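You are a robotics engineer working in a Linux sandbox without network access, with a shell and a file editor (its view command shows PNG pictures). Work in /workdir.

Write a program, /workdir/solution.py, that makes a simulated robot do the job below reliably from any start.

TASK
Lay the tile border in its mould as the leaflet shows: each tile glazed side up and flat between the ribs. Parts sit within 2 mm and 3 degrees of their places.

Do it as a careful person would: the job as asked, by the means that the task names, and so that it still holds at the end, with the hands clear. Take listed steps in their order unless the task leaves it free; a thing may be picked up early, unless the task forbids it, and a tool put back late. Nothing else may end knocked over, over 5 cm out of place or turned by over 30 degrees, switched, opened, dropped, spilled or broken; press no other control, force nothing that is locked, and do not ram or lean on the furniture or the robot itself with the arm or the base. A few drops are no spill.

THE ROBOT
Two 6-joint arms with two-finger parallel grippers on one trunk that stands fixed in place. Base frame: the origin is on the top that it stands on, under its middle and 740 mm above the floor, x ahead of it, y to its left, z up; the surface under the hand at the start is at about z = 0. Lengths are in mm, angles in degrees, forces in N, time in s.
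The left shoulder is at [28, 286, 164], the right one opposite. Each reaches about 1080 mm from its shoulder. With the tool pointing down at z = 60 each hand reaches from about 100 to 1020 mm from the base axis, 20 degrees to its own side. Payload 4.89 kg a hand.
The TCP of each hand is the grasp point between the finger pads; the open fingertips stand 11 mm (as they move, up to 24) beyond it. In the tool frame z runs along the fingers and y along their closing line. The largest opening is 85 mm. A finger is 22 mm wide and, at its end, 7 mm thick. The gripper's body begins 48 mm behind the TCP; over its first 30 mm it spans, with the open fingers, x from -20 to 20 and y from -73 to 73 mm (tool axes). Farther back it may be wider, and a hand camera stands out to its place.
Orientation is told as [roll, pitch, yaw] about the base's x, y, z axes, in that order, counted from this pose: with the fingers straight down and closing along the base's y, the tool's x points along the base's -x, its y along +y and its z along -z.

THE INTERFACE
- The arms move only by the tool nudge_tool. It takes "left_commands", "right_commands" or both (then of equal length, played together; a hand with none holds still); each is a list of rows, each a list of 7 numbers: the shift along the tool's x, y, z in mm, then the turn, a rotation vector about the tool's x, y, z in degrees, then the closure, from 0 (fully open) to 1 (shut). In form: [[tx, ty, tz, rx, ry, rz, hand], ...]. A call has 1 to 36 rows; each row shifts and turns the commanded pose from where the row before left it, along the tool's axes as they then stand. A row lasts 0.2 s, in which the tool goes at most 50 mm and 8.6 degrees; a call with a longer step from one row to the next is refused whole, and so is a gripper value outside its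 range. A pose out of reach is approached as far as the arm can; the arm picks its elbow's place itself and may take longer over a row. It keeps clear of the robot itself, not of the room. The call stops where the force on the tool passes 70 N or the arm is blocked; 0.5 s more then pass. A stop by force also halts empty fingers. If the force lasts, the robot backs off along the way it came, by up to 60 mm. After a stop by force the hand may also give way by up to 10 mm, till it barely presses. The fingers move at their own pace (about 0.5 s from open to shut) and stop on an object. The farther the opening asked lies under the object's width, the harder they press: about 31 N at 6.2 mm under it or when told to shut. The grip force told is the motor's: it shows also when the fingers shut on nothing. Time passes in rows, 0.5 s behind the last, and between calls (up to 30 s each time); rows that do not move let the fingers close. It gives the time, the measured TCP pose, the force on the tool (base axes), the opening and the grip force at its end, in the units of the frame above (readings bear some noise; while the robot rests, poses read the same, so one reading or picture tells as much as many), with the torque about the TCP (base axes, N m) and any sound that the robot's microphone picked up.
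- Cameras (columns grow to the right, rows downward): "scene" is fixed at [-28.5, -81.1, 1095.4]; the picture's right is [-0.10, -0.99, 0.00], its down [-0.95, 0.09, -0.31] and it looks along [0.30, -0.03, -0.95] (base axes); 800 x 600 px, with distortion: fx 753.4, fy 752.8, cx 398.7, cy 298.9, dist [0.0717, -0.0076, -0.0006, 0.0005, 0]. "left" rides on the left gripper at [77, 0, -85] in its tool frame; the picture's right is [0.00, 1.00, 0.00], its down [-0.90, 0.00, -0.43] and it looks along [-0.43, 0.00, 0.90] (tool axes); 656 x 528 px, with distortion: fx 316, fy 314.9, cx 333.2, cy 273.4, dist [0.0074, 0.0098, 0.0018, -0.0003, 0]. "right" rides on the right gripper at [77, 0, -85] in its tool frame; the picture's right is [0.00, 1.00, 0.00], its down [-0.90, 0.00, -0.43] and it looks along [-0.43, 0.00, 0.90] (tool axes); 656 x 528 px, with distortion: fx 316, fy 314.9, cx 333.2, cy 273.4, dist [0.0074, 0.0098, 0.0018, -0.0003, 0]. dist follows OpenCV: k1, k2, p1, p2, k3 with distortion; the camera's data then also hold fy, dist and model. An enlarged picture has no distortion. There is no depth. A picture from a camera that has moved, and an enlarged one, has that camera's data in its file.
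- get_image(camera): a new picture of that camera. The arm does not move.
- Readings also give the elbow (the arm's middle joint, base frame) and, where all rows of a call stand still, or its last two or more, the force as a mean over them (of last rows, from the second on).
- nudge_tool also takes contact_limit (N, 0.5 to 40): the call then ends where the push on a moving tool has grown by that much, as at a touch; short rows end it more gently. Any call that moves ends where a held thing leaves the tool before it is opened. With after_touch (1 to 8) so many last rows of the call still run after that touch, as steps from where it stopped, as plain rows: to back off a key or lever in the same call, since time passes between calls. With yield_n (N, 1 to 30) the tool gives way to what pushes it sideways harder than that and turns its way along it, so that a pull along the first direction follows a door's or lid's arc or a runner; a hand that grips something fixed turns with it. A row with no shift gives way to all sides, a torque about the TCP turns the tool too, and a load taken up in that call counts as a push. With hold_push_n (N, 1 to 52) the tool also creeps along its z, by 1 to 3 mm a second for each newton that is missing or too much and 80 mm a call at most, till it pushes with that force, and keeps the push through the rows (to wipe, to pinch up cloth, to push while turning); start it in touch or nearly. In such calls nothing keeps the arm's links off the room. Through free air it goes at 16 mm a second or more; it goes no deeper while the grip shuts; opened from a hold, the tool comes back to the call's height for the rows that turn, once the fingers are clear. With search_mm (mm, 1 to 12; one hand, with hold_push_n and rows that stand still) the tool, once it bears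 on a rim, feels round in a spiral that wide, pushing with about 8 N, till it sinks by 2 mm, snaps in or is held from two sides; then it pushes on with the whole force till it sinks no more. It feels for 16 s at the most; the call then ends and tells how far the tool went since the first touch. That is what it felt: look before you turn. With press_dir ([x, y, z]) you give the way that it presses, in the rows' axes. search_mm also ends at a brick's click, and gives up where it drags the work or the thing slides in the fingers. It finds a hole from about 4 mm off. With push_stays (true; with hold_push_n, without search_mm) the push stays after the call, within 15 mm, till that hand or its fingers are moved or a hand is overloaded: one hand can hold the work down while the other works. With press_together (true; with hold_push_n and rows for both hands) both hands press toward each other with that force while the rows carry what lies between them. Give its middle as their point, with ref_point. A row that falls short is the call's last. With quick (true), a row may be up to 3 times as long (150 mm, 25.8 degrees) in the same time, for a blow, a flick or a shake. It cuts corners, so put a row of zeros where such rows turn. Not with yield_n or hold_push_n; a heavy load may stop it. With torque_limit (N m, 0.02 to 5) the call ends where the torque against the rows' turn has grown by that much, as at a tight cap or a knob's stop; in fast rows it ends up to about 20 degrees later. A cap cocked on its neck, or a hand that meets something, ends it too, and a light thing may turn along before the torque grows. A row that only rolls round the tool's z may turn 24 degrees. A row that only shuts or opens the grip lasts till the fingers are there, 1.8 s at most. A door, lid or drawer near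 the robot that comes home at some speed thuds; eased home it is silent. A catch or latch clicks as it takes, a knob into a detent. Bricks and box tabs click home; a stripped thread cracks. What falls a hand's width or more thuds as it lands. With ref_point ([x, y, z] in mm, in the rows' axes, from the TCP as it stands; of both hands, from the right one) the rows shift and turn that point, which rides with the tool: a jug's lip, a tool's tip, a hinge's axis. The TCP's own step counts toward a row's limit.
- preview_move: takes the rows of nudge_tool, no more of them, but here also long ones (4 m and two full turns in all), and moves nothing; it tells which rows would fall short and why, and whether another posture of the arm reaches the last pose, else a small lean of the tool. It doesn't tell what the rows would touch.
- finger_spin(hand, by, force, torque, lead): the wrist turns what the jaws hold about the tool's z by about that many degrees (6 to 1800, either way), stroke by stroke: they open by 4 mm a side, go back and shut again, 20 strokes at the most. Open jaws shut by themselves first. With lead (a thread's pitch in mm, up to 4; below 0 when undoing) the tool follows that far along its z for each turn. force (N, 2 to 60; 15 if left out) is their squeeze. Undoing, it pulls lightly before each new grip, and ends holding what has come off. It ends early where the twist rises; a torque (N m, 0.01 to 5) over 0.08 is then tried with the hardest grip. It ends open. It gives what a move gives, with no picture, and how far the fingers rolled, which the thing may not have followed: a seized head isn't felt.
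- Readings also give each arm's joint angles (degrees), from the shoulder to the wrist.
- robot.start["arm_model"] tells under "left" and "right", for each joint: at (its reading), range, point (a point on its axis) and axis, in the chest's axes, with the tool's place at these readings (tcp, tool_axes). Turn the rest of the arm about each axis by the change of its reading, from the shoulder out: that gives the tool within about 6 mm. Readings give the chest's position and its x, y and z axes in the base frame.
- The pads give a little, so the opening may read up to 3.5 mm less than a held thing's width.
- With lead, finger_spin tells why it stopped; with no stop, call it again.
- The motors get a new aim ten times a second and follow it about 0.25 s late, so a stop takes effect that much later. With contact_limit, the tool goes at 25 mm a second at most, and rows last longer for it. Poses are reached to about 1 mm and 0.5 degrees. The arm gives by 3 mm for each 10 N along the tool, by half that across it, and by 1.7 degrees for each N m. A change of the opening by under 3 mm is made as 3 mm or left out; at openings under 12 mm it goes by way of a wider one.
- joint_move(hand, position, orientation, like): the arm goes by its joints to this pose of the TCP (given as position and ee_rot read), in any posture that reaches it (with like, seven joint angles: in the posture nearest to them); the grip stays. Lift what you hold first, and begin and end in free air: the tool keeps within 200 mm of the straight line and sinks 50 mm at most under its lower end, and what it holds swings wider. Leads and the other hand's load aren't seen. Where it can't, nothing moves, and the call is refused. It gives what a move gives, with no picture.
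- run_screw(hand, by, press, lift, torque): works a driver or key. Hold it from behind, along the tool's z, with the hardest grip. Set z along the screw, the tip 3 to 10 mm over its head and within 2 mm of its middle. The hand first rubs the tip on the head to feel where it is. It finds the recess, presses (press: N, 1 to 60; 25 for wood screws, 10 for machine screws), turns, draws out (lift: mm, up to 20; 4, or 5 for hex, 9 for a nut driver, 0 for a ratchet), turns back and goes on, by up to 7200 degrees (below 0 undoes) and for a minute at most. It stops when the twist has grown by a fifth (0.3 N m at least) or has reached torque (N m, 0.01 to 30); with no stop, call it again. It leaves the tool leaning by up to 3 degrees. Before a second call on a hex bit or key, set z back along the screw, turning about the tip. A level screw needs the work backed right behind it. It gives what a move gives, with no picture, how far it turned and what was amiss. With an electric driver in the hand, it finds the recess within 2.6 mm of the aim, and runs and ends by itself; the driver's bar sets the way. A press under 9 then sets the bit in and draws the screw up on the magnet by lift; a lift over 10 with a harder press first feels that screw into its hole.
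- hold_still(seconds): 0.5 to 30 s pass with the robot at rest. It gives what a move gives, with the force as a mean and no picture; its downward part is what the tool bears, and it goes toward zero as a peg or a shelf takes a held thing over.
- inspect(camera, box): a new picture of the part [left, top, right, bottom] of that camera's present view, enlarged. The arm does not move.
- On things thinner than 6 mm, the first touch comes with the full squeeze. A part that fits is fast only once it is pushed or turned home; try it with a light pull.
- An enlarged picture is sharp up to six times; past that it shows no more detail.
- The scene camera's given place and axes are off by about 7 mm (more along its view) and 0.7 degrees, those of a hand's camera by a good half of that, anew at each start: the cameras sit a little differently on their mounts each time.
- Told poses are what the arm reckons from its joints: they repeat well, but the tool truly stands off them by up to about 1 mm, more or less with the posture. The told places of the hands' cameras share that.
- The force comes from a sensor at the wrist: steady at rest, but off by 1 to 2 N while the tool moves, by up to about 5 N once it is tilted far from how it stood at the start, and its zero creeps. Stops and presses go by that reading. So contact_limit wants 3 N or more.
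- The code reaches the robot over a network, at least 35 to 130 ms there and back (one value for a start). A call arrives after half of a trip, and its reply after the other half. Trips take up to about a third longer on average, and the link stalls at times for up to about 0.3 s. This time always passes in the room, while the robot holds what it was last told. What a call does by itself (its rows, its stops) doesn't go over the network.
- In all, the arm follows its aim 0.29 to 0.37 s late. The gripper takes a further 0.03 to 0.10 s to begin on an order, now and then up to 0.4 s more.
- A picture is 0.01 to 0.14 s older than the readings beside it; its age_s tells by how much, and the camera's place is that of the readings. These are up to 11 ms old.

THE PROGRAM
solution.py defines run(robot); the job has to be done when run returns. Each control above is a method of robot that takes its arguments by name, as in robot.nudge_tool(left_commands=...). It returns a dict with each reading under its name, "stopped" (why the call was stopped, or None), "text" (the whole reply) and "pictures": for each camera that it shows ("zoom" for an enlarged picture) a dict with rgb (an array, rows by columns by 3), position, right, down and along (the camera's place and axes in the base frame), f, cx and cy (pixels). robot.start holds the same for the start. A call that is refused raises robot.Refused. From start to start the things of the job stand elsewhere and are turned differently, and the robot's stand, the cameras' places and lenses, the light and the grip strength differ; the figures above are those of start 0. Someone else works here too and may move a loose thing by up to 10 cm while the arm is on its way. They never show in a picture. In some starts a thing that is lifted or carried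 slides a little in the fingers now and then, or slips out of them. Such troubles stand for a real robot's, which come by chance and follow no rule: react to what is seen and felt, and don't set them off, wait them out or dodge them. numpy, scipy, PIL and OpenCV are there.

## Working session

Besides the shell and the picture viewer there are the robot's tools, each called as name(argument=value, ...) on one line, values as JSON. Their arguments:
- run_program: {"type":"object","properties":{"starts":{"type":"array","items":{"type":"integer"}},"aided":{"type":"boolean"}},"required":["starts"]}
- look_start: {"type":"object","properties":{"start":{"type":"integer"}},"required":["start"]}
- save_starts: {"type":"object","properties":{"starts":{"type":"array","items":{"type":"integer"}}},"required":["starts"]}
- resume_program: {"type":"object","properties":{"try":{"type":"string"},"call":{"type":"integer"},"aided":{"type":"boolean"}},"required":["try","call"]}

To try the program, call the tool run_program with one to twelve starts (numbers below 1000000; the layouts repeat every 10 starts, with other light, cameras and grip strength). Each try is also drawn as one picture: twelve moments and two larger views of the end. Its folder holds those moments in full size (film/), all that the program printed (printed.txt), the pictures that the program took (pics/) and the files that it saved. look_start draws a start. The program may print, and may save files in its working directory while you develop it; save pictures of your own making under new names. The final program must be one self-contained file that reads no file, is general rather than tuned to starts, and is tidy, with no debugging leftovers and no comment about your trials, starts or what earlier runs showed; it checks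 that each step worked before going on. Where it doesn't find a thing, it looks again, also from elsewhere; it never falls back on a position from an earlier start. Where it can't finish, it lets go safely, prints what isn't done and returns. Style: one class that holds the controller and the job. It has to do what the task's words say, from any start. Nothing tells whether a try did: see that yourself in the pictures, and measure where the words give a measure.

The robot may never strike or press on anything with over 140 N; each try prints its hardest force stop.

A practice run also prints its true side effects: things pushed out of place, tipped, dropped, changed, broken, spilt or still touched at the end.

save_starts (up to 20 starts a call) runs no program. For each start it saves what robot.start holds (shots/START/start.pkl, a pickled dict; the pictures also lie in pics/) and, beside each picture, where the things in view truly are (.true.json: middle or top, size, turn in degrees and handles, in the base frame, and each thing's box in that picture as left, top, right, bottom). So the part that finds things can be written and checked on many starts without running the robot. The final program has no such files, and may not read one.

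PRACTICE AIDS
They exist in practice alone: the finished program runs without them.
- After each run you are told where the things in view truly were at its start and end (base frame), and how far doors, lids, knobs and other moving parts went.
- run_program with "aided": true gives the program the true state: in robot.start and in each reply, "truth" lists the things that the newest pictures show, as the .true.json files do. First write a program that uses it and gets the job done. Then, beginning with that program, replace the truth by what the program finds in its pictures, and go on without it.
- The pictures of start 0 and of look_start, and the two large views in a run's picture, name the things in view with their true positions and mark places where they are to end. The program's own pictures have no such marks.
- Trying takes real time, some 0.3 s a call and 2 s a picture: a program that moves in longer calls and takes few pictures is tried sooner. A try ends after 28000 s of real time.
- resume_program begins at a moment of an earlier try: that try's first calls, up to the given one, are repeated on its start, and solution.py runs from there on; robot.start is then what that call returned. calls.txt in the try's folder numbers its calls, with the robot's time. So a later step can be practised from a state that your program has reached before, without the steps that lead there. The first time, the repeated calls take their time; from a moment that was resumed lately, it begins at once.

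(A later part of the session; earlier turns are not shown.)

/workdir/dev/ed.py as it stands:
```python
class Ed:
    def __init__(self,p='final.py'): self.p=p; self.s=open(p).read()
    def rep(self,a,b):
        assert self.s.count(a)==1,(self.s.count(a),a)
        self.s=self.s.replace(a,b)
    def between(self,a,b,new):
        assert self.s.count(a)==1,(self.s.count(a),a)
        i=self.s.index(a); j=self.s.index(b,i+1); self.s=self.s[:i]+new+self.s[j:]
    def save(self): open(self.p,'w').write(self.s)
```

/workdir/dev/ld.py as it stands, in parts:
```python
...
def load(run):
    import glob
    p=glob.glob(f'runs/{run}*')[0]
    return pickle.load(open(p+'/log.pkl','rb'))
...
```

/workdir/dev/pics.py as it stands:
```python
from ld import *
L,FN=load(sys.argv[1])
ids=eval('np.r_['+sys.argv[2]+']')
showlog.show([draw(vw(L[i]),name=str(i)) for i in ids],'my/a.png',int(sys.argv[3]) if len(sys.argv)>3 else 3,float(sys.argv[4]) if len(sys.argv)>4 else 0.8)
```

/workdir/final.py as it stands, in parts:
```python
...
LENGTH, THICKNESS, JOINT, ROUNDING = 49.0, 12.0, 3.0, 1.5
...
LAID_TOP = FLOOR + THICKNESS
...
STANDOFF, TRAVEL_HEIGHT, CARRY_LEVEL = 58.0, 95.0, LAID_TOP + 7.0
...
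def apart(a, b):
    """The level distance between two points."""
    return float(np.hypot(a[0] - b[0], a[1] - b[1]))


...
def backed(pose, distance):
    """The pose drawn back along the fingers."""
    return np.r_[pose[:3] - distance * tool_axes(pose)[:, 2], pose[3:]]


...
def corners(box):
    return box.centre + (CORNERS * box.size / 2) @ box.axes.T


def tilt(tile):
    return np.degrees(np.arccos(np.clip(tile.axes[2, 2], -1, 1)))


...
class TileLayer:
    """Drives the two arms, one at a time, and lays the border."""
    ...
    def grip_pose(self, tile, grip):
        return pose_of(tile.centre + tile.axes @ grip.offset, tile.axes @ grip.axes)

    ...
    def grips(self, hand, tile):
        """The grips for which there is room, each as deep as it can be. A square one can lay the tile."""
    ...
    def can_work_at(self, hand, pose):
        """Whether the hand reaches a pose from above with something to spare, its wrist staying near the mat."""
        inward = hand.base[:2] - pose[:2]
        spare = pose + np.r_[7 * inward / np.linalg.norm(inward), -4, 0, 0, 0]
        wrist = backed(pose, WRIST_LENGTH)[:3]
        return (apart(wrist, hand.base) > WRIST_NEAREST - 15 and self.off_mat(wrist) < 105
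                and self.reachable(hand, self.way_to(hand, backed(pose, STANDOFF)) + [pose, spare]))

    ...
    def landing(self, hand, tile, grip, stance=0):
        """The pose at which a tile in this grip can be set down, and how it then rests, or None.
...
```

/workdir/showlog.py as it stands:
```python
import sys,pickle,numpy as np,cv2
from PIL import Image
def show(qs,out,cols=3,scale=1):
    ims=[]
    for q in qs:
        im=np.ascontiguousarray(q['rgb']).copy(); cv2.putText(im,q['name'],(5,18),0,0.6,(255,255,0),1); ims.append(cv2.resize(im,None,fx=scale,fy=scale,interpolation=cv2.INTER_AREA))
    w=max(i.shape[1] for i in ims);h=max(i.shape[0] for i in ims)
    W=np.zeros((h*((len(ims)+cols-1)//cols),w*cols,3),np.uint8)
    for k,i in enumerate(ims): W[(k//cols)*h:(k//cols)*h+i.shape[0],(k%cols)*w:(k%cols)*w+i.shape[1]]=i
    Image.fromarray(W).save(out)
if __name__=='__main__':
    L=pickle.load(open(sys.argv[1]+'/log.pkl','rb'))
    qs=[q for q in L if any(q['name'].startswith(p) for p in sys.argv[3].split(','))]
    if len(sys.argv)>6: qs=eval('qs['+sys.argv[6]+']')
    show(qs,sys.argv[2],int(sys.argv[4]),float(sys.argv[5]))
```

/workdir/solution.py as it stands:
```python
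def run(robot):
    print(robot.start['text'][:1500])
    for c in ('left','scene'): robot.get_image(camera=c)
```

View /workdir/my/a.png

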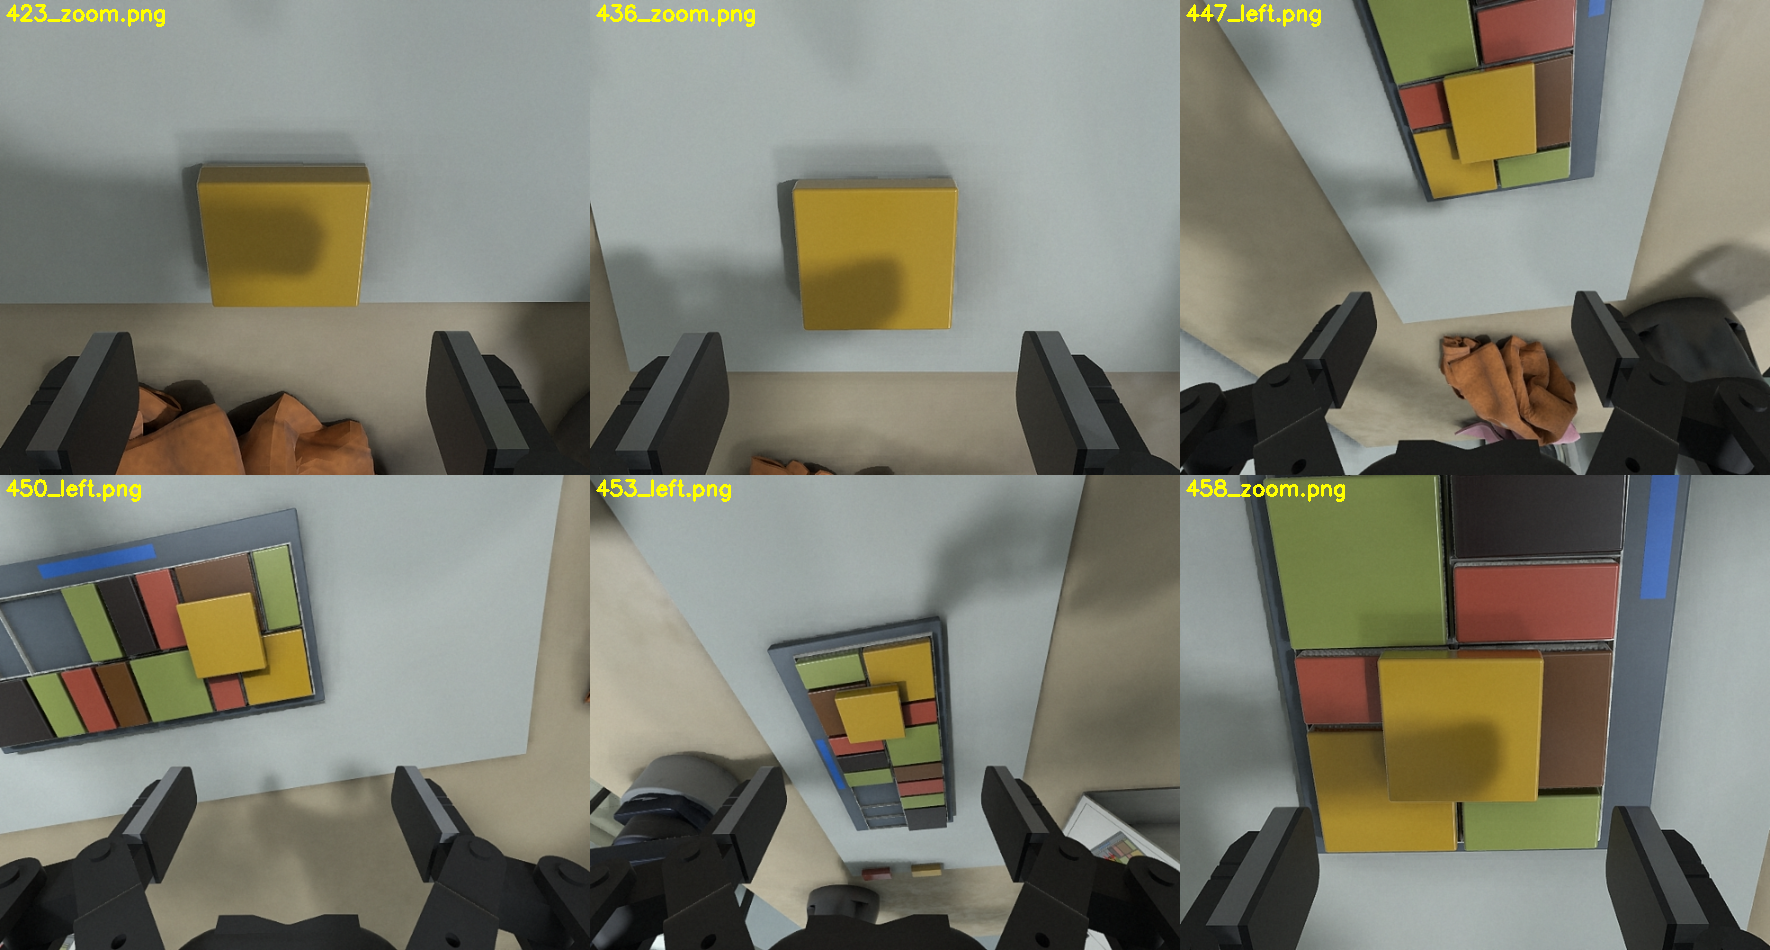

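resume_program(try="014_start354", call=397)

```text
start 354: the program ran to its end; ended at 507 s after 2 calls; force stops 1, the hardest at 70 N; side effects: mo tile is still touched; picture: runs/015_start354/film.png
truly, at the start (base frame, mm): mosaic mould middle [239.0, 14.0, 16.0], turned -91.0 degrees; square yellow tile middle [346.0, 287.0, 15.0], turned -91.0 degrees; narrow red tile middle [251.0, -221.0, 15.0], turned -91.0 degrees; square green tile middle [255.0, 201.0, 15.0], turned -40.0 degrees; narrow brown tile middle [337.0, -168.0, 15.0], turned -91.0 degrees; narrow red tile middle [165.0, -274.0, 15.0], turned -91.0 degrees; narrow green tile middle [167.0, -164.0, 15.0], turned -91.0 degrees; square black tile middle [176.0, 290.0, 15.0], turned -91.0 degrees; narrow green tile middle [174.0, 210.0, 15.0], turned -91.0 degrees; square brown tile middle [344.0, 207.0, 15.0], turned -91.0 degrees; narrow red tile middle [335.0, -278.0, 15.0], turned -91.0 degrees; narrow black tile middle [166.0, -219.0, 15.0], turned -91.0 degrees; narrow green tile middle [252.0, -166.0, 15.0], turned -91.0 degrees; square yellow tile middle [261.0, 289.0, 15.0], turned -91.0 degrees; narrow red tile middle [346.0, -223.0, 15.0], turned -132.0 degrees; narrow yellow tile middle [250.0, -276.0, 15.0], turned -91.0 degrees
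truly, at the end (base frame, mm): mosaic mould middle [240.0, 14.0, 16.0], turned -91.0 degrees; square yellow tile middle [273.0, 118.0, 25.0], turned -91.0 degrees; narrow red tile middle [221.0, 53.0, 25.0], turned -91.0 degrees; square green tile middle [272.0, 40.0, 25.0], turned -1.0 degrees; narrow brown tile middle [272.0, 1.0, 25.0], turned -91.0 degrees; narrow red tile middle [165.0, -274.0, 15.0], turned -91.0 degrees; narrow green tile middle [222.0, 132.0, 25.0], turned -91.0 degrees; square black tile middle [269.0, -90.0, 25.0], turned -91.0 degrees; narrow green tile middle [220.0, 2.0, 25.0], turned -91.0 degrees; square brown tile middle [221.0, 93.0, 25.0], turned -91.0 degrees; narrow red tile middle [271.0, -25.0, 25.0], turned -91.0 degrees; narrow black tile middle [220.0, 28.0, 25.0], turned -90.0 degrees; narrow green tile middle [270.0, -51.0, 25.0], turned -91.0 degrees; square yellow tile middle [245.0, 90.0, 37.0], turned -92.0 degrees; narrow red tile middle [273.0, 79.0, 25.0], turned -91.0 degrees; narrow yellow tile middle [250.0, -276.0, 15.0], turned -91.0 degrees
time_s: 507.1
left_position: [253.1, 92.9, 66.3]
left_ee_rot: [0.0, -0.3, 89.5]
left_contact_force: [0.0, 0.9, 10.1]
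left_moment: [-0.01, 0.32, -0.04]
left_opening: 30.9
left_grip_force: 0.6
left_joint angles: [39.0, -2.3, 0.0, 138.0, 135.4, 90.2, 128.5]
left_elbow: [41.9, 425.0, 589.0]
right_position: [400.2, -330.9, 329.5]
right_ee_rot: [0.3, 0.3, 0.2]
right_contact_force: [-0.6, 0.0, -0.3]
right_moment: [0.0, -0.08, -0.01]
right_opening: 65.9
right_grip_force: 0.1
right_joint angles: [-7.9, -22.9, 0.0, 110.5, 87.2, 89.8, -8.0]
right_elbow: [-103.1, -390.0, 554.9]
left joints allow a turn about the tool's z of: [300.0, -40.0]
chest position: [-0.0, 0.1, 164.2]
chest axes: [[1.0, 0.0, 0.0001], [0.0, 1.0, 0.0], [-0.0001, 0.0, 1.0]]
stops so far: 1, the hardest at 70 N
stopped in row 10 (left hand): the force on the tool passed its limit at 70 N (the readings are from after the stop); the commanded pose is now the measured one
```

```bash
cd /workdir && cp final.py my/final_v3.py && grep -n 'CARRY_LEVEL' final.py dev/chaos.py && python - <<'E'
import sys; sys.path.insert(0,'dev')
from ed import Ed
e=Ed()
e.rep("STANDOFF, TRAVEL_HEIGHT, CARRY_LEVEL = 58.0, 95.0, LAID_TOP + 7.0","STANDOFF, TRAVEL_HEIGHT = 58.0, 95.0")
e.rep('''        """Carry the held tile low, just clear of all else, to above a goal; look for it if it slips out."""
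        level = max([CARRY_LEVEL] + [corners(other)[:, 2].max() + 7 for other in self.loose])
''','''        """Carry the held tile to above a goal; look for it if it slips out.

        It goes low, with just the room below it to come to lie clear of the fingertips.
        """
        level = max([LAID_TOP] + [corners(other)[:, 2].max() for other in self.loose]) + THICKNESS
''')
e.save()
E
grep -n -A20 'def carry' final.py; python -c "import final" && cat final.py dev/suffix.py dev/chaos.py > solution.py
```

```text
final.py:43:STANDOFF, TRAVEL_HEIGHT, CARRY_LEVEL = 58.0, 95.0, LAID_TOP + 7.0
final.py:1021:        level = max([CARRY_LEVEL] + [corners(other)[:, 2].max() + 7 for other in self.loose])
1019:    def carry(self, hand, tile, grip, goal, over):
1020-        """Carry the held tile to above a goal; look for it if it slips out.
1021-
1022-        It goes low, with just the room below it to come to lie clear of the fingertips.
1023-        """
1024-        level = max([LAID_TOP] + [corners(other)[:, 2].max() for other in self.loose]) + THICKNESS
1025-        start, swing = hand.aim, np.interp(tilt(tile), [5, 10, 90], [0, 6, 15])
1026-        lifted = at_height(start, start[2] + max(level - corners(tile)[:, 2].min(), 15) + swing)
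1027-        above = at_height(goal, goal[2] + level - over + swing * (over < FLOOR))
1028-        self.move(hand, [lifted] + self.way_to(Record(aim=lifted, base=hand.base), above, 0), step=30)
1029-        if hand.at_limit:
1030-            self.go(hand, above)
1031-        if self.gap(hand) > grip.width - 4:
1032-            return True
1033-        hand.holding = False
1034-        here = self.pose(hand)[:2]
1035-        self.search(here + (start[:2] - here) * min(1, 45 / max(apart(start, here), 1)))
1036-        return False
1037-
1038-    def set_down(self, hand, tile, grip, pose, rest):
1039-        if self.carry(hand, tile, grip, pose, MAT):
```

run_program(starts=[40,41,42,43,45,47,49,44], aided=true)

```text
start 40: the program ran to its end; ended at 1104 s after 848 calls; force stops 0; side effects: none; picture: runs/016_start40/film.png
truly, at the start (base frame, mm): mosaic mould middle [243.0, 14.0, 16.0], turned -91.0 degrees; square yellow tile middle [348.0, 288.0, 15.0], turned -91.0 degrees; narrow red tile middle [256.0, -221.0, 15.0], turned -91.0 degrees; square green tile middle [262.0, 209.0, 15.0], turned -91.0 degrees; narrow brown tile middle [342.0, -167.0, 15.0], turned -91.0 degrees; narrow red tile middle [170.0, -275.0, 15.0], turned -91.0 degrees; narrow green tile middle [172.0, -165.0, 15.0], turned -91.0 degrees; square brown tile middle [347.0, 208.0, 15.0], turned -91.0 degrees; narrow red tile middle [340.0, -277.0, 15.0], turned -91.0 degrees; narrow black tile middle [171.0, -220.0, 15.0], turned -91.0 degrees; narrow green tile middle [245.0, -154.0, 15.0], turned 75.0 degrees; square yellow tile middle [263.0, 289.0, 15.0], turned -91.0 degrees; narrow red tile middle [341.0, -222.0, 15.0], turned -91.0 degrees; narrow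 yellow tile middle [255.0, -276.0, 15.0], turned -91.0 degrees; leaflet middle [545.0, -452.0, 133.0], turned -95.0 degrees; white work board middle [259.0, 14.0, 5.0], turned -91.0 degrees
truly, at the end (base frame, mm): mosaic mould middle [243.0, 15.0, 16.0], turned -91.0 degrees; square yellow tile middle [276.0, 118.0, 25.0], turned -91.0 degrees; narrow red tile middle [224.0, 54.0, 25.0], turned -91.0 degrees; square green tile middle [276.0, 40.0, 25.0], turned -91.0 degrees; narrow brown tile middle [276.0, 2.0, 25.0], turned -91.0 degrees; narrow red tile middle [222.0, -77.0, 25.0], turned 89.0 degrees; square black tile middle [274.0, -89.0, 25.0], turned 179.0 degrees; narrow green tile middle [223.0, 2.0, 25.0], turned 90.0 degrees; square brown tile middle [225.0, 93.0, 25.0], turned -91.0 degrees; narrow red tile middle [275.0, -24.0, 25.0], turned -91.0 degrees; narrow black tile middle [223.0, 28.0, 25.0], turned -90.0 degrees; narrow green tile middle [275.0, -51.0, 25.0], turned 90.0 degrees; square yellow tile middle [223.0, -38.0, 25.0], turned -91.0 degrees; narrow red tile middle [277.0, 79.0, 25.0], turned -90.0 degrees; narrow yellow tile middle [222.0, -103.0, 25.0], turned -91.0 degrees; leaflet middle [545.0, -452.0, 133.0], turned -95.0 degrees
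scans 12 seats 17 shifts 13 lost 7 real 2137 cpu 127

start 41: the program ran to its end; ended at 840 s after 679 calls; force stops 0; side effects: none; picture: runs/016_start41/film.png
truly, at the start (base frame, mm): mosaic mould middle [244.0, 13.0, 16.0], turned -92.0 degrees; square yellow tile middle [353.0, 285.0, 15.0], turned -92.0 degrees; narrow red tile middle [252.0, -222.0, 15.0], turned -92.0 degrees; square green tile middle [266.0, 207.0, 15.0], turned -92.0 degrees; narrow brown tile middle [351.0, -164.0, 15.0], turned 179.0 degrees; narrow red tile middle [165.0, -275.0, 15.0], turned -92.0 degrees; narrow green tile middle [169.0, -165.0, 15.0], turned -92.0 degrees; square black tile middle [184.0, 290.0, 15.0], turned -92.0 degrees; square brown tile middle [351.0, 205.0, 15.0], turned -92.0 degrees; narrow red tile middle [335.0, -280.0, 15.0], turned -92.0 degrees; narrow black tile middle [167.0, -220.0, 15.0], turned -92.0 degrees; narrow green tile middle [254.0, -167.0, 15.0], turned -92.0 degrees; square yellow tile middle [268.0, 287.0, 15.0], turned -92.0 degrees; narrow red tile middle [337.0, -225.0, 15.0], turned -92.0 degrees; narrow yellow tile middle [250.0, -277.0, 15.0], turned -92.0 degrees; leaflet middle [550.0, -428.0, 133.0], turned -85.0 degrees
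truly, at the end (base frame, mm): mosaic mould middle [244.0, 13.0, 16.0], turned -92.0 degrees; square yellow tile middle [279.0, 116.0, 25.0], turned -92.0 degrees; narrow red tile middle [225.0, 53.0, 25.0], turned 88.0 degrees; square green tile middle [277.0, 39.0, 25.0], turned -92.0 degrees; narrow brown tile middle [275.0, -1.0, 25.0], turned -92.0 degrees; narrow red tile middle [221.0, -77.0, 25.0], turned -93.0 degrees; narrow green tile middle [228.0, 130.0, 25.0], turned -92.0 degrees; square black tile middle [273.0, -91.0, 25.0], turned -92.0 degrees; narrow green tile middle [223.0, 1.0, 25.0], turned -92.0 degrees; square brown tile middle [226.0, 92.0, 25.0], turned -92.0 degrees; narrow red tile middle [274.0, -27.0, 25.0], turned -92.0 degrees; narrow black tile middle [224.0, 27.0, 25.0], turned -92.0 degrees; narrow green tile middle [273.0, -53.0, 25.0], turned -92.0 degrees; square yellow tile middle [222.0, -38.0, 25.0], turned -92.0 degrees; narrow red tile middle [278.0, 77.0, 25.0], turned -92.0 degrees; narrow yellow tile middle [220.0, -103.0, 25.0], turned -92.0 degrees
scans 6 seats 15 shifts 9 lost 4 real 1736 cpu 74

start 42: the program ran to its end; ended at 1935 s after 1174 calls; force stops 0; side effects: none; picture: runs/016_start42/film.png
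truly, at the start (base frame, mm): mosaic mould middle [255.0, 26.0, 16.0], turned -89.0 degrees; square yellow tile middle [358.0, 318.0, 15.0], turned -154.0 degrees; narrow red tile middle [277.0, -209.0, 15.0], turned -89.0 degrees; square green tile middle [266.0, 221.0, 15.0], turned -89.0 degrees; narrow brown tile middle [375.0, -140.0, 15.0], turned 21.0 degrees; narrow red tile middle [194.0, -266.0, 15.0], turned -89.0 degrees; narrow green tile middle [191.0, -156.0, 15.0], turned -89.0 degrees; square black tile middle [179.0, 299.0, 15.0], turned -89.0 degrees; narrow green tile middle [181.0, 219.0, 15.0], turned -89.0 degrees; square brown tile middle [347.0, 236.0, 15.0], turned 103.0 degrees; narrow red tile middle [364.0, -261.0, 15.0], turned -89.0 degrees; narrow black tile middle [192.0, -211.0, 15.0], turned -89.0 degrees; narrow green tile middle [276.0, -154.0, 15.0], turned -89.0 degrees; square yellow tile middle [264.0, 301.0, 15.0], turned -89.0 degrees; narrow red tile middle [362.0, -206.0, 15.0], turned -89.0 degrees; narrow yellow tile middle [279.0, -264.0, 15.0], turned -89.0 degrees
truly, at the end (base frame, mm): mosaic mould middle [256.0, 26.0, 16.0], turned -89.0 degrees; square yellow tile middle [285.0, 131.0, 25.0], turned -89.0 degrees; narrow red tile middle [234.0, 65.0, 25.0], turned -88.0 degrees; square green tile middle [287.0, 53.0, 25.0], turned -88.0 degrees; narrow brown tile middle [288.0, 14.0, 25.0], turned 91.0 degrees; narrow red tile middle [238.0, -67.0, 27.0], turned 92.0 degrees; narrow green tile middle [232.0, 142.0, 25.0], turned -88.0 degrees; square black tile middle [291.0, -77.0, 25.0], turned -89.0 degrees; narrow green tile middle [236.0, 13.0, 25.0], turned -88.0 degrees; square brown tile middle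 [234.0, 103.0, 25.0], turned 91.0 degrees; narrow red tile middle [289.0, -12.0, 25.0], turned -89.0 degrees; narrow black tile middle [236.0, 39.0, 25.0], turned -89.0 degrees; narrow green tile middle [290.0, -38.0, 25.0], turned -88.0 degrees; square yellow tile middle [237.0, -27.0, 25.0], turned -89.0 degrees; narrow red tile middle [286.0, 92.0, 25.0], turned -89.0 degrees; narrow yellow tile middle [238.0, -92.0, 25.0], turned -88.0 degrees
Not done: some tiles could not be laid
Not laid: the red tile at u = 91 mm, v = -26 mm
scans 30 seats 18 shifts 43 lost 10 real 3795 cpu 516

start 43: the program ran to its end; ended at 1052 s after 828 calls; force stops 0; side effects: none; picture: runs/016_start43/film.png
truly, at the start (base frame, mm): mosaic mould middle [246.0, 20.0, 16.0], turned -92.0 degrees; square yellow tile middle [344.0, 295.0, 15.0], turned -141.0 degrees; narrow red tile middle [252.0, -216.0, 15.0], turned -92.0 degrees; square green tile middle [270.0, 214.0, 15.0], turned -92.0 degrees; narrow brown tile middle [339.0, -164.0, 15.0], turned -92.0 degrees; narrow red tile middle [165.0, -267.0, 15.0], turned -92.0 degrees; narrow green tile middle [169.0, -157.0, 15.0], turned -92.0 degrees; square brown tile middle [355.0, 210.0, 15.0], turned -92.0 degrees; narrow red tile middle [335.0, -274.0, 15.0], turned -92.0 degrees; narrow black tile middle [167.0, -212.0, 15.0], turned -92.0 degrees; narrow green tile middle [254.0, -161.0, 15.0], turned -92.0 degrees; square yellow tile middle [273.0, 294.0, 15.0], turned -92.0 degrees; narrow red tile middle [323.0, -205.0, 15.0], turned 74.0 degrees; narrow yellow tile middle [250.0, -271.0, 15.0], turned -92.0 degrees; leaflet middle [535.0, -436.0, 133.0], turned -94.0 degrees; orange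 t-shirt middle [286.0, 473.0, 31.0], its own corners (two of the hem, then the upper outer ends) [[254.0, 462.0, 9.0], [280.0, 455.0, 1.0], [344.0, 387.0, 1.0], [259.0, 573.0, 2.0]], the middle of its top edge [330.0, 490.0, 2.0], 22% lying open
truly, at the end (base frame, mm): mosaic mould middle [246.0, 20.0, 16.0], turned -92.0 degrees; square yellow tile middle [283.0, 122.0, 25.0], turned -92.0 degrees; narrow red tile middle [227.0, 59.0, 25.0], turned -93.0 degrees; square green tile middle [279.0, 44.0, 25.0], turned -92.0 degrees; narrow brown tile middle [277.0, 5.0, 25.0], turned -92.0 degrees; narrow red tile middle [222.0, -70.0, 25.0], turned 88.0 degrees; square black tile middle [274.0, -85.0, 25.0], turned -92.0 degrees; narrow green tile middle [225.0, 8.0, 25.0], turned -93.0 degrees; square brown tile middle [229.0, 98.0, 25.0], turned -93.0 degrees; narrow red tile middle [276.0, -21.0, 25.0], turned -92.0 degrees; narrow black tile middle [226.0, 33.0, 25.0], turned 87.0 degrees; narrow green tile middle [275.0, -47.0, 25.0], turned -92.0 degrees; square yellow tile middle [224.0, -32.0, 25.0], turned -92.0 degrees; narrow red tile middle [281.0, 83.0, 25.0], turned 88.0 degrees; narrow yellow tile middle [221.0, -96.0, 25.0], turned -92.0 degrees; leaflet middle [535.0, -436.0, 133.0], turned -94.0 degrees
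scans 13 seats 15 shifts 11 lost 10 real 2116 cpu 131

start 45: the program ran to its end; ended at 974 s after 739 calls; force stops 0; side effects: none; picture: runs/016_start45/film.png
truly, at the start (base frame, mm): mosaic mould middle [256.0, 125.0, 16.0], turned -93.0 degrees; square yellow tile middle [362.0, 386.0, 15.0], turned 41.0 degrees; narrow red tile middle [258.0, -110.0, 15.0], turned -93.0 degrees; square green tile middle [283.0, 319.0, 15.0], turned -93.0 degrees; narrow brown tile middle [346.0, -60.0, 15.0], turned -93.0 degrees; narrow red tile middle [170.0, -160.0, 15.0], turned -93.0 degrees; narrow green tile middle [176.0, -50.0, 15.0], turned -93.0 degrees; square black tile middle [203.0, 404.0, 15.0], turned -93.0 degrees; narrow green tile middle [198.0, 324.0, 15.0], turned -93.0 degrees; square brown tile middle [368.0, 314.0, 15.0], turned -93.0 degrees; narrow red tile middle [340.0, -170.0, 15.0], turned -93.0 degrees; narrow black tile middle [173.0, -105.0, 15.0], turned -93.0 degrees; narrow green tile middle [261.0, -55.0, 15.0], turned -93.0 degrees; square yellow tile middle [288.0, 399.0, 15.0], turned -93.0 degrees; narrow red tile middle [343.0, -115.0, 15.0], turned -93.0 degrees; narrow yellow tile middle [255.0, -165.0, 15.0], turned -93.0 degrees
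truly, at the end (base frame, mm): mosaic mould middle [256.0, 126.0, 16.0], turned -93.0 degrees; square yellow tile middle [293.0, 228.0, 25.0], turned 87.0 degrees; narrow red tile middle [238.0, 166.0, 25.0], turned -93.0 degrees; square green tile middle [289.0, 150.0, 25.0], turned -93.0 degrees; narrow brown tile middle [287.0, 111.0, 25.0], turned -93.0 degrees; narrow red tile middle [231.0, 36.0, 25.0], turned 86.0 degrees; narrow green tile middle [242.0, 244.0, 25.0], turned -93.0 degrees; square black tile middle [282.0, 20.0, 25.0], turned -3.0 degrees; narrow green tile middle [235.0, 114.0, 25.0], turned -94.0 degrees; square brown tile middle [240.0, 204.0, 25.0], turned -93.0 degrees; narrow red tile middle [286.0, 85.0, 25.0], turned -94.0 degrees; narrow black tile middle [237.0, 140.0, 25.0], turned -93.0 degrees; narrow green tile middle [284.0, 59.0, 25.0], turned -94.0 degrees; square yellow tile middle [233.0, 75.0, 25.0], turned -3.0 degrees; narrow red tile middle [292.0, 189.0, 25.0], turned -93.0 degrees; narrow yellow tile middle [229.0, 10.0, 25.0], turned -93.0 degrees
scans 11 seats 15 shifts 10 lost 7 real 1859 cpu 103

start 47: the program ran to its end; ended at 994 s after 770 calls; force stops 0; side effects: none; picture: runs/016_start47/film.png
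truly, at the start (base frame, mm): mosaic mould middle [246.0, 22.0, 16.0], turned -93.0 degrees; square yellow tile middle [362.0, 291.0, 15.0], turned -93.0 degrees; narrow red tile middle [263.0, -230.0, 15.0], turned -86.0 degrees; square green tile middle [273.0, 216.0, 15.0], turned -93.0 degrees; narrow brown tile middle [337.0, -163.0, 15.0], turned -93.0 degrees; narrow red tile middle [161.0, -264.0, 15.0], turned -93.0 degrees; narrow green tile middle [167.0, -154.0, 15.0], turned -93.0 degrees; square black tile middle [204.0, 276.0, 15.0], turned 21.0 degrees; narrow green tile middle [188.0, 220.0, 15.0], turned -93.0 degrees; square brown tile middle [376.0, 225.0, 15.0], turned 176.0 degrees; narrow red tile middle [330.0, -273.0, 15.0], turned -93.0 degrees; narrow black tile middle [164.0, -209.0, 15.0], turned -93.0 degrees; narrow green tile middle [252.0, -159.0, 15.0], turned -93.0 degrees; square yellow tile middle [277.0, 296.0, 15.0], turned -93.0 degrees; narrow red tile middle [334.0, -218.0, 15.0], turned -93.0 degrees; narrow yellow tile middle [246.0, -269.0, 15.0], turned -93.0 degrees
truly, at the end (base frame, mm): mosaic mould middle [246.0, 22.0, 16.0], turned -93.0 degrees; square yellow tile middle [284.0, 125.0, 25.0], turned -93.0 degrees; narrow red tile middle [228.0, 62.0, 25.0], turned -94.0 degrees; square green tile middle [280.0, 46.0, 25.0], turned -93.0 degrees; narrow brown tile middle [277.0, 8.0, 25.0], turned 87.0 degrees; narrow red tile middle [221.0, -67.0, 25.0], turned 87.0 degrees; narrow green tile middle [232.0, 140.0, 25.0], turned -93.0 degrees; square black tile middle [272.0, -83.0, 25.0], turned -3.0 degrees; narrow green tile middle [225.0, 11.0, 25.0], turned -93.0 degrees; square brown tile middle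 [231.0, 101.0, 25.0], turned 177.0 degrees; narrow red tile middle [276.0, -18.0, 25.0], turned -93.0 degrees; narrow black tile middle [227.0, 36.0, 25.0], turned -93.0 degrees; narrow green tile middle [274.0, -44.0, 25.0], turned -93.0 degrees; square yellow tile middle [223.0, -29.0, 25.0], turned -93.0 degrees; narrow red tile middle [282.0, 86.0, 25.0], turned -93.0 degrees; narrow yellow tile middle [219.0, -94.0, 25.0], turned 88.0 degrees
scans 11 seats 15 shifts 12 lost 7 real 2013 cpu 133

start 49: the program ran to its end; ended at 950 s after 761 calls; force stops 0; side effects: none; picture: runs/016_start49/film.png
truly, at the start (base frame, mm): mosaic mould middle [251.0, -21.0, 16.0], turned -88.0 degrees; square yellow tile middle [341.0, 258.0, 15.0], turned -88.0 degrees; narrow red tile middle [276.0, -255.0, 15.0], turned -88.0 degrees; square green tile middle [259.0, 175.0, 15.0], turned -88.0 degrees; narrow brown tile middle [359.0, -197.0, 15.0], turned -88.0 degrees; narrow red tile middle [193.0, -313.0, 15.0], turned -88.0 degrees; narrow green tile middle [189.0, -203.0, 15.0], turned -88.0 degrees; square black tile middle [171.0, 251.0, 15.0], turned -88.0 degrees; narrow green tile middle [163.0, 159.0, 15.0], turned 62.0 degrees; square brown tile middle [358.0, 183.0, 15.0], turned -125.0 degrees; narrow red tile middle [363.0, -307.0, 15.0], turned -88.0 degrees; narrow black tile middle [191.0, -258.0, 15.0], turned -88.0 degrees; narrow green tile middle [274.0, -200.0, 15.0], turned -88.0 degrees; square yellow tile middle [256.0, 255.0, 15.0], turned -88.0 degrees; narrow red tile middle [361.0, -252.0, 15.0], turned -88.0 degrees; narrow yellow tile middle [278.0, -310.0, 15.0], turned -88.0 degrees
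truly, at the end (base frame, mm): mosaic mould middle [251.0, -21.0, 16.0], turned -88.0 degrees; square yellow tile middle [279.0, 85.0, 25.0], turned -88.0 degrees; narrow red tile middle [230.0, 18.0, 25.0], turned -88.0 degrees; square green tile middle [283.0, 7.0, 25.0], turned -88.0 degrees; narrow brown tile middle [283.0, -32.0, 25.0], turned -88.0 degrees; narrow red tile middle [234.0, -112.0, 25.0], turned -88.0 degrees; narrow green tile middle [232.0, -34.0, 25.0], turned -87.0 degrees; square black tile middle [287.0, -123.0, 25.0], turned -88.0 degrees; narrow green tile middle [227.0, 95.0, 25.0], turned -87.0 degrees; square brown tile middle [228.0, 57.0, 25.0], turned -87.0 degrees; narrow red tile middle [285.0, -58.0, 25.0], turned -88.0 degrees; narrow black tile middle [231.0, -9.0, 25.0], turned 92.0 degrees; narrow green tile middle [286.0, -84.0, 25.0], turned -88.0 degrees; square yellow tile middle [233.0, -73.0, 25.0], turned -88.0 degrees; narrow red tile middle [280.0, 45.0, 25.0], turned -88.0 degrees; narrow yellow tile middle [236.0, -138.0, 25.0], turned 93.0 degrees
scans 10 seats 15 shifts 13 lost 7 real 1841 cpu 123

start 44: the program ran to its end; ended at 1280 s after 970 calls; force stops 0; side effects: none; picture: runs/016_start44/film.png
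truly, at the start (base frame, mm): mosaic mould middle [239.0, 14.0, 16.0], turned -91.0 degrees; square yellow tile middle [346.0, 287.0, 15.0], turned -91.0 degrees; narrow red tile middle [251.0, -221.0, 15.0], turned -91.0 degrees; square green tile middle [255.0, 201.0, 15.0], turned -40.0 degrees; narrow brown tile middle [337.0, -168.0, 15.0], turned -91.0 degrees; narrow red tile middle [165.0, -274.0, 15.0], turned -91.0 degrees; narrow green tile middle [167.0, -164.0, 15.0], turned -91.0 degrees; square black tile middle [176.0, 290.0, 15.0], turned -91.0 degrees; narrow green tile middle [174.0, 210.0, 15.0], turned -91.0 degrees; square brown tile middle [344.0, 207.0, 15.0], turned -91.0 degrees; narrow red tile middle [335.0, -278.0, 15.0], turned -91.0 degrees; narrow black tile middle [166.0, -219.0, 15.0], turned -91.0 degrees; narrow green tile middle [252.0, -166.0, 15.0], turned -91.0 degrees; square yellow tile middle [261.0, 289.0, 15.0], turned -91.0 degrees; narrow red tile middle [346.0, -223.0, 15.0], turned -132.0 degrees; narrow yellow tile middle [250.0, -276.0, 15.0], turned -91.0 degrees
truly, at the end (base frame, mm): mosaic mould middle [240.0, 14.0, 16.0], turned -91.0 degrees; square yellow tile middle [273.0, 118.0, 25.0], turned -91.0 degrees; narrow red tile middle [220.0, 54.0, 25.0], turned -91.0 degrees; square green tile middle [273.0, 40.0, 25.0], turned -1.0 degrees; narrow brown tile middle [272.0, 1.0, 25.0], turned -91.0 degrees; narrow red tile middle [218.0, -77.0, 25.0], turned 89.0 degrees; narrow green tile middle [222.0, 132.0, 25.0], turned 89.0 degrees; square black tile middle [269.0, -90.0, 25.0], turned -91.0 degrees; narrow green tile middle [219.0, 1.0, 25.0], turned -91.0 degrees; square brown tile middle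 [221.0, 93.0, 25.0], turned -91.0 degrees; narrow red tile middle [271.0, -25.0, 25.0], turned -91.0 degrees; narrow black tile middle [219.0, 27.0, 25.0], turned 89.0 degrees; narrow green tile middle [270.0, -51.0, 25.0], turned -91.0 degrees; square yellow tile middle [219.0, -37.0, 25.0], turned -91.0 degrees; narrow red tile middle [273.0, 79.0, 25.0], turned 89.0 degrees; narrow yellow tile middle [218.0, -103.0, 25.0], turned 89.0 degrees
scans 13 seats 15 shifts 18 lost 10 real 2387 cpu 135
```

```bash
cd /workdir; grep -E '^(> (try_cell|shift|lay|seat|refind|set_down)|!!!|< (carry False|touch)|       )' runs/016_start42/trace.txt | grep -v TRUE | cut -c1-175 | awk '/t (9[0-9][0-9]|1[0-9][0-9][0-9])\./{f=1} f' | head -150
```

```text
> try_cell cell(black,-13.0,-26.0) 3 t 924.1
> lay right black23 [ 224.4 -165.9   15. ] yaw -106.6 tilt 0.0 grip(w49.0 d3 op66.0 sqTrue) cell(black,-13.0,-26.0) 91.42 t 924.1
> try_cell cell(black,-13.0,-26.0) 4 t 926.9
> lay right black23 [ 225.3 -160.7   15. ] yaw -106.3 tilt 0.0 grip(w49.0 d3 op66.0 sqTrue) cell(black,-13.0,-26.0) 91.42 t 926.9
> seat right cell(black,-13.0,-26.0) black23 [235.3  39.4  25. ] yaw -88.5 tilt 0.0 91.47 t 941.4
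< touch 30.80
> try_cell cell(green,13.0,-26.0) 0 t 950.8
> shift green23 [181.3 220.2  15. ] yaw -88.5 tilt 0.0 e0.62 c0.86 t 954.4
> set_down left green23 [181.4 220.3  15. ] yaw -89.3 tilt 0.0 e0.62 c0.86 grip(w49.0 d3 op66.0 sqFalse) [262.8 220.2  34.1   0.  -15.   91.5] green23 [262.9 219.1  15. ] yaw 
> try_cell cell(green,13.0,-26.0) 1 t 972.7
> lay left green23 [262.9 219.1  15. ] yaw -88.5 tilt 0.0 grip(w49.0 d3 op66.0 sqTrue) cell(green,13.0,-26.0) 91.47 t 972.7
!!! CHAOS tumble at [259.5 187.4  72.1   0.    0.1  92. ] 66.53758463526364
       green23 [258.9 177.   21.8] yaw -89.2 tilt 34.3 e0.60 c0.94
< carry False
> try_cell cell(green,13.0,-26.0) 2 t 999.6
> shift green23 [258.9 177.   21.8] yaw -89.2 tilt 34.3 e0.60 c0.94 t 999.6
> set_down left green23 [259.8 178.9  21.8] yaw -88.9 tilt 34.3 e0.60 c0.94 grip(w49.0 d3 op66.0 sqFalse) [262.9 213.1  32.2   0.  -19.3  90.7] green23 [262.9 219.1  15. ] yaw
> try_cell cell(green,13.0,-26.0) 3 t 1025.9
> lay left green23 [262.9 219.1  15. ] yaw -89.3 tilt 0.0 grip(w49.0 d3 op66.0 sqTrue) cell(green,13.0,-26.0) 91.47 t 1025.9
> refind green23 [262.9 219.1  15. ] yaw -89.3 tilt 0.0 t 1027.8
       green23 [263.8 228.5  15. ] yaw -89.7 tilt 0.0 e0.63 c0.95
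> try_cell cell(green,13.0,-26.0) 4 t 1037.7
> lay left green23 [263.8 228.5  15. ] yaw -89.7 tilt 0.0 e0.63 c0.95 grip(w49.0 d3 op66.0 sqTrue) cell(green,13.0,-26.0) 91.47 t 1037.7
> seat left cell(green,13.0,-26.0) green23 [235.9  13.5  25. ] yaw -88.5 tilt 0.0 91.46 t 1063.1
< touch 30.80
> try_cell cell(yellow,52.0,-26.0) 0 t 1072.5
> shift yellow49 [264.8 302.1  15. ] yaw 1.5 tilt 0.0 e0.74 c0.99 t 1072.5
> set_down left yellow49 [264.3 301.8  15. ] yaw 1.6 tilt 0.0 e0.74 c0.99 grip(w49.0 d3 op66.0 sqFalse) [301.6 269.2  34.1   0.  -15.   91.5] yellow49 [301.7 268.1  15. ] yaw 
> try_cell cell(yellow,52.0,-26.0) 1 t 1089.7
> lay left yellow49 [301.7 268.1  15. ] yaw 1.5 tilt 0.0 grip(w49.0 d3 op66.0 sqTrue) cell(yellow,52.0,-26.0) 91.46 t 1089.7
       yellow49 [291.1 213.5  15. ] yaw -84.2 tilt 0.0 e0.72 c0.98
< carry False
> try_cell cell(yellow,52.0,-26.0) 2 t 1108.7
> lay left yellow49 [291.1 213.5  15. ] yaw -84.2 tilt 0.0 e0.72 c0.98 grip(w49.0 d3 op66.0 sqTrue) cell(yellow,52.0,-26.0) 91.46 t 1108.7
> seat left cell(yellow,52.0,-26.0) yellow49 [236.7 -25.5  25. ] yaw -88.6 tilt 0.0 91.43 t 1135.4
< touch 30.90
> try_cell cell(red,91.0,-26.0) 0 t 1144.3
> shift red23 [ 193.9 -265.6   15. ] yaw 91.2 tilt 0.0 e0.67 c0.98 t 1147.9
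> set_down right red23 [ 193.8 -265.1   15. ] yaw 91.5 tilt 0.0 e0.67 c0.98 grip(w49.0 d3 op66.0 sqFalse) [ 241.2 -198.6   34.1    0.    15.    91.2] red23 [ 241.2 -197.5   15
> try_cell cell(red,91.0,-26.0) 1 t 1166.2
> lay right red23 [ 241.2 -197.5   15. ] yaw 91.2 tilt 0.0 grip(w49.0 d3 op66.0 sqTrue) cell(red,91.0,-26.0) 91.43 t 1166.2
!!! CHAOS drop at [238.3 -91.3  67.4   0.    0.   91.5]
       red23 [238.6 -74.3  26.9] yaw -89.3 tilt 166.3 e0.74 c0.99
< carry False
> try_cell cell(red,91.0,-26.0) 2 t 1187.6
> shift red23 [238.6 -74.3  26.9] yaw -89.3 tilt 166.3 e0.74 c0.99 t 1187.6
> shift red23 [238.6 -74.3  26.9] yaw -89.3 tilt 166.3 e0.74 c0.99 t 1210.6
> refind red23 [238.6 -74.3  26.9] yaw -89.3 tilt 166.3 e0.74 c0.99 t 1223.1
       red23 [238.7 -74.3  26.8] yaw 90.7 tilt 165.1 e0.71 c0.98
> try_cell cell(red,91.0,-26.0) 3 t 1237.2
> shift red23 [238.7 -74.3  26.8] yaw 90.7 tilt 165.1 e0.71 c0.98 t 1237.2
> shift red23 [238.7 -74.3  26.8] yaw 90.7 tilt 165.1 e0.71 c0.98 t 1253.1
> refind red23 [238.7 -74.3  26.8] yaw 90.7 tilt 165.1 e0.71 c0.98 t 1264.8
       red23 [238.6 -74.6  27.1] yaw -89.5 tilt 164.4 e0.71 c0.99
> try_cell cell(red,91.0,-26.0) 4 t 1278.9
> shift red23 [238.6 -74.6  27.1] yaw -89.5 tilt 164.4 e0.71 c0.99 t 1278.9
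> shift red23 [238.6 -74.6  27.1] yaw -89.5 tilt 164.4 e0.71 c0.99 t 1295.2
> refind red23 [238.6 -74.6  27.1] yaw -89.5 tilt 164.4 e0.71 c0.99 t 1307.0
       red23 [238.5 -74.6  26.7] yaw 90.6 tilt 164.9 e0.71 c0.98
> try_cell cell(red,91.0,-26.0) 5 t 1320.9
> shift red23 [238.5 -74.6  26.7] yaw 90.6 tilt 164.9 e0.71 c0.98 t 1320.9
> shift red23 [238.5 -74.6  26.7] yaw 90.6 tilt 164.9 e0.71 c0.98 t 1337.0
> refind red23 [238.5 -74.6  26.7] yaw 90.6 tilt 164.9 e0.71 c0.98 t 1349.1
       red23 [238.5 -74.5  27. ] yaw -89.6 tilt 164.8 e0.70 c0.98
> try_cell cell(red,91.0,-26.0) 6 t 1362.9
> shift red23 [238.5 -74.5  27. ] yaw -89.6 tilt 164.8 e0.70 c0.98 t 1362.9
> shift red23 [238.5 -74.5  27. ] yaw -89.6 tilt 164.8 e0.70 c0.98 t 1378.2
> refind red23 [238.5 -74.5  27. ] yaw -89.6 tilt 164.8 e0.70 c0.98 t 1390.0
       red23 [238.7 -74.5  27.1] yaw -89.2 tilt 164.5 e0.71 c0.98
> try_cell cell(red,91.0,-26.0) 7 t 1403.8
> shift red23 [238.7 -74.5  27.1] yaw -89.2 tilt 164.5 e0.71 c0.98 t 1403.8
> shift red23 [238.7 -74.5  27.1] yaw -89.2 tilt 164.5 e0.71 c0.98 t 1419.8
> refind red23 [238.7 -74.5  27.1] yaw -89.2 tilt 164.5 e0.71 c0.98 t 1431.8
       red23 [238.6 -74.6  26.7] yaw 90.9 tilt 164.0 e0.71 c0.98
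> try_cell cell(red,91.0,-26.0) 8 t 1445.3
> shift red23 [238.6 -74.6  26.7] yaw 90.9 tilt 164.0 e0.71 c0.98 t 1445.3
> shift red23 [238.6 -74.6  26.7] yaw 90.9 tilt 164.0 e0.71 c0.98 t 1461.7
> refind red23 [238.6 -74.6  26.7] yaw 90.9 tilt 164.0 e0.71 c0.98 t 1474.0
       red23 [238.5 -74.3  26.6] yaw -89.3 tilt 164.8 e0.71 c0.98
> try_cell cell(red,91.0,-26.0) 9 t 1488.1
> shift red23 [238.5 -74.3  26.6] yaw -89.3 tilt 164.8 e0.71 c0.98 t 1488.1
> shift red23 [238.5 -74.3  26.6] yaw -89.3 tilt 164.8 e0.71 c0.98 t 1503.1
> refind red23 [238.5 -74.3  26.6] yaw -89.3 tilt 164.8 e0.71 c0.98 t 1515.2
       red23 [238.6 -74.4  27.1] yaw 90.5 tilt 164.8 e0.71 c0.98
> try_cell cell(yellow,117.0,-26.0) 0 t 1529.2
> shift red23 [238.6 -74.4  27.1] yaw 90.5 tilt 164.8 e0.71 c0.98 t 1529.2
> lay right yellow23 [ 279.3 -263.3   15. ] yaw -88.8 tilt 0.0 e0.73 c0.99 grip(w49.0 d3 op66.0 sqTrue) cell(yellow,117.0,-26.0) 91.43 t 1546.0
> seat right cell(yellow,117.0,-26.0) yellow23 [238.2 -91.   25. ] yaw -88.6 tilt 0.0 91.40 t 1561.8
< touch 41.27
       yellow23 [239.2 -91.   30.9] yaw 90.8 tilt 54.6 e0.66 c0.96
> try_cell cell(yellow,117.0,-26.0) 1 t 1578.3
> shift red23 [238.6 -74.4  27.1] yaw 90.5 tilt 164.8 e0.71 c0.98 t 1578.3
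> shift yellow23 [239.2 -91.   30.9] yaw 90.8 tilt 54.6 e0.66 c0.96 t 1599.2
> set_down right yellow23 [239.  -90.2  30.9] yaw 92.2 tilt 54.6 e0.66 c0.96 grip(w49.0 d-2 op66.0 sqFalse) [ 240.3 -157.3   41.1    0.    34.6   90.8] yellow23 [ 240.4 -165.6
> try_cell cell(yellow,117.0,-26.0) 2 t 1618.2
> shift red23 [238.6 -74.4  27.1] yaw 90.5 tilt 164.8 e0.71 c0.98 t 1618.2
> lay right yellow23 [ 240.4 -165.6   15. ] yaw 90.8 tilt 0.0 grip(w49.0 d3 op66.0 sqTrue) cell(yellow,117.0,-26.0) 91.40 t 1631.8
> seat right cell(yellow,117.0,-26.0) yellow23 [238.1 -91.   25. ] yaw -88.6 tilt 0.0 91.40 t 1648.3
< touch 30.80
> try_cell cell(red,91.0,-26.0) 0 t 1666.2
> shift red23 [238.6 -74.4  27.1] yaw 90.5 tilt 164.8 e0.71 c0.98 t 1666.2
> shift red23 [238.6 -74.4  27.1] yaw 90.5 tilt 164.8 e0.71 c0.98 t 1678.4
> refind red23 [238.6 -74.4  27.1] yaw 90.5 tilt 164.8 e0.71 c0.98 t 1690.5
       red23 [238.1 -65.4  26. ] yaw 92.0 tilt 179.2 e0.76 c0.90
> try_cell cell(red,91.0,-26.0) 1 t 1705.0
> shift red23 [238.1 -65.4  26. ] yaw 92.0 tilt 179.2 e0.76 c0.90 t 1705.0
> shift red23 [238.1 -65.4  26. ] yaw 92.0 tilt 179.2 e0.76 c0.90 t 1721.4
> refind red23 [238.1 -65.4  26. ] yaw 92.0 tilt 179.2 e0.76 c0.90 t 1733.4
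       red23 [238.1 -65.4  26.3] yaw 92.0 tilt 178.1 e0.77 c0.91
> try_cell cell(red,91.0,-26.0) 2 t 1747.7
> shift red23 [238.1 -65.4  26.3] yaw 92.0 tilt 178.1 e0.77 c0.91 t 1747.7
> shift red23 [238.1 -65.4  26.3] yaw 92.0 tilt 178.1 e0.77 c0.91 t 1763.6
> refind red23 [238.1 -65.4  26.3] yaw 92.0 tilt 178.1 e0.77 c0.91 t 1775.8
       red23 [238.1 -65.4  26.6] yaw 92.0 tilt 177.3 e0.76 c0.91
> try_cell cell(red,91.0,-26.0) 3 t 1790.0
> shift red23 [238.1 -65.4  26.6] yaw 92.0 tilt 177.3 e0.76 c0.91 t 1790.0
> shift red23 [238.1 -65.4  26.6] yaw 92.0 tilt 177.3 e0.76 c0.91 t 1806.1
> refind red23 [238.1 -65.4  26.6] yaw 92.0 tilt 177.3 e0.76 c0.91 t 1818.9
       red23 [238.4 -65.5  26.2] yaw -88.0 tilt 177.0 e0.77 c0.91
> try_cell cell(red,91.0,-26.0) 4 t 1833.0
> shift red23 [238.4 -65.5  26.2] yaw -88.0 tilt 177.0 e0.77 c0.91 t 1833.0
> shift red23 [238.4 -65.5  26.2] yaw -88.0 tilt 177.0 e0.77 c0.91 t 1849.3
> refind red23 [238.4 -65.5  26.2] yaw -88.0 tilt 177.0 e0.77 c0.91 t 1861.9
       red23 [238.3 -65.4  26.4] yaw 91.7 tilt 177.0 e0.76 c0.91
> try_cell cell(red,91.0,-26.0) 5 t 1876.0
> shift red23 [238.3 -65.4  26.4] yaw 91.7 tilt 177.0 e0.76 c0.91 t 1876.0
> shift red23 [238.3 -65.4  26.4] yaw 91.7 tilt 177.0 e0.76 c0.91 t 1892.7
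> refind red23 [238.3 -65.4  26.4] yaw 91.7 tilt 177.0 e0.76 c0.91 t 1905.0
```

```bash
cd /workdir && cat dev/a11.py; grep -n -A22 'CHAOS drop at \[238.3 -91.3' runs/016_start42/trace.txt | grep -E 'pic|# call' ; grep -n '# call' runs/016_start42/trace.txt | sed -n '40,50p'
```

```text
# offline planning check of shift on face-down tiles, with a mock reach test
from ld import *
import glob
S=pickle.load(open('runs/011_start17/states.pkl','rb')); st=pickle.loads(S[230])
T=TileLayer.__new__(TileLayer); vars(T).update(st); T.reachable=lambda hand,way: apart(backed(way[-1],260),hand.base)>240
for h in T.hands: h.at_limit=False
for c,yaw,w in (((328,-203,15),79,23),((253,178,15),94,23),((253,-140,15),90,23),((200,290,15),10,49),((300,350,15),114,49)):
    tile=Record(centre=np.array(c,float),axes=turn(0,180,yaw),size=np.array([w,49,12.]),glaze='red')
    keep=[t for t in T.loose if apart(t.centre,tile.centre)>(45 if w<30 else 62)]; old=T.loose; T.loose=keep+[tile]
    T.use=lambda h:None
    def pick(hand,tile,grip): print('   pick',hand.name,T.grip_pose(tile,grip),grip.width,grip.depth,grip.opening); return 1
    def sd(hand,tile,grip,pose,rest): print('   down',pose,rest.centre,round(tilt(rest))); T.forget(tile); T.loose.append(rest)
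    T.pick=pick; T.set_down=sd
    print(c)
    for _ in range(4):
        t=time.time(); tile=T.loose[-1]
        if tilt(tile)<5: break
        r=T.shift(tile); print('  ',r,round(time.time()-t,1),'s')
        if not r: break
    T.loose=old
1109-   pic 125
1111-   pic 126
1113-   pic 127
1119-# call 818
1119:# call 818
1145:# call 837
1171:# call 856
1197:# call 875
1223:# call 894
1249:# call 913
1275:# call 932
1301:# call 951
1327:# call 970
1371:# call 1001
1396:# call 1018
```

```bash
cd /workdir && cat > dev/a15.py <<'E'
from ld import *
S=pickle.load(open('runs/016_start42/states.pkl','rb')); st=pickle.loads(S[818])
T=TileLayer.__new__(TileLayer); vars(T).update(st); T.reachable=lambda hand,way: apart(backed(way[-1],260),hand.base)>240
T.reading={'time_s':0}
tile=[t for t in T.loose if t.glaze=='red'][0]
print(tile.centre,tilt(tile),T.mould)
for h in T.hands:
    t=time.time(); G=T.grips(h,tile); print(h.name,len(G),time.time()-t)
    for g in G: print('  ',g.width,g.depth,g.opening,T.grip_pose(tile,g),round(g.cost),T.can_work_at(h,T.grip_pose(tile,g)),[bool(T.landing(h,tile,g,s)) for s in (90,180)])
E
python dev/a15.py; python dev/pics.py 016_start42 125,126,127 3 0.9
```

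```text
[238.62 -74.28  26.94] 166.31170917359458 [261.4   27.17  19.   -88.57]
right 0 1.781712532043457
left 0 1.7688238620758057
```

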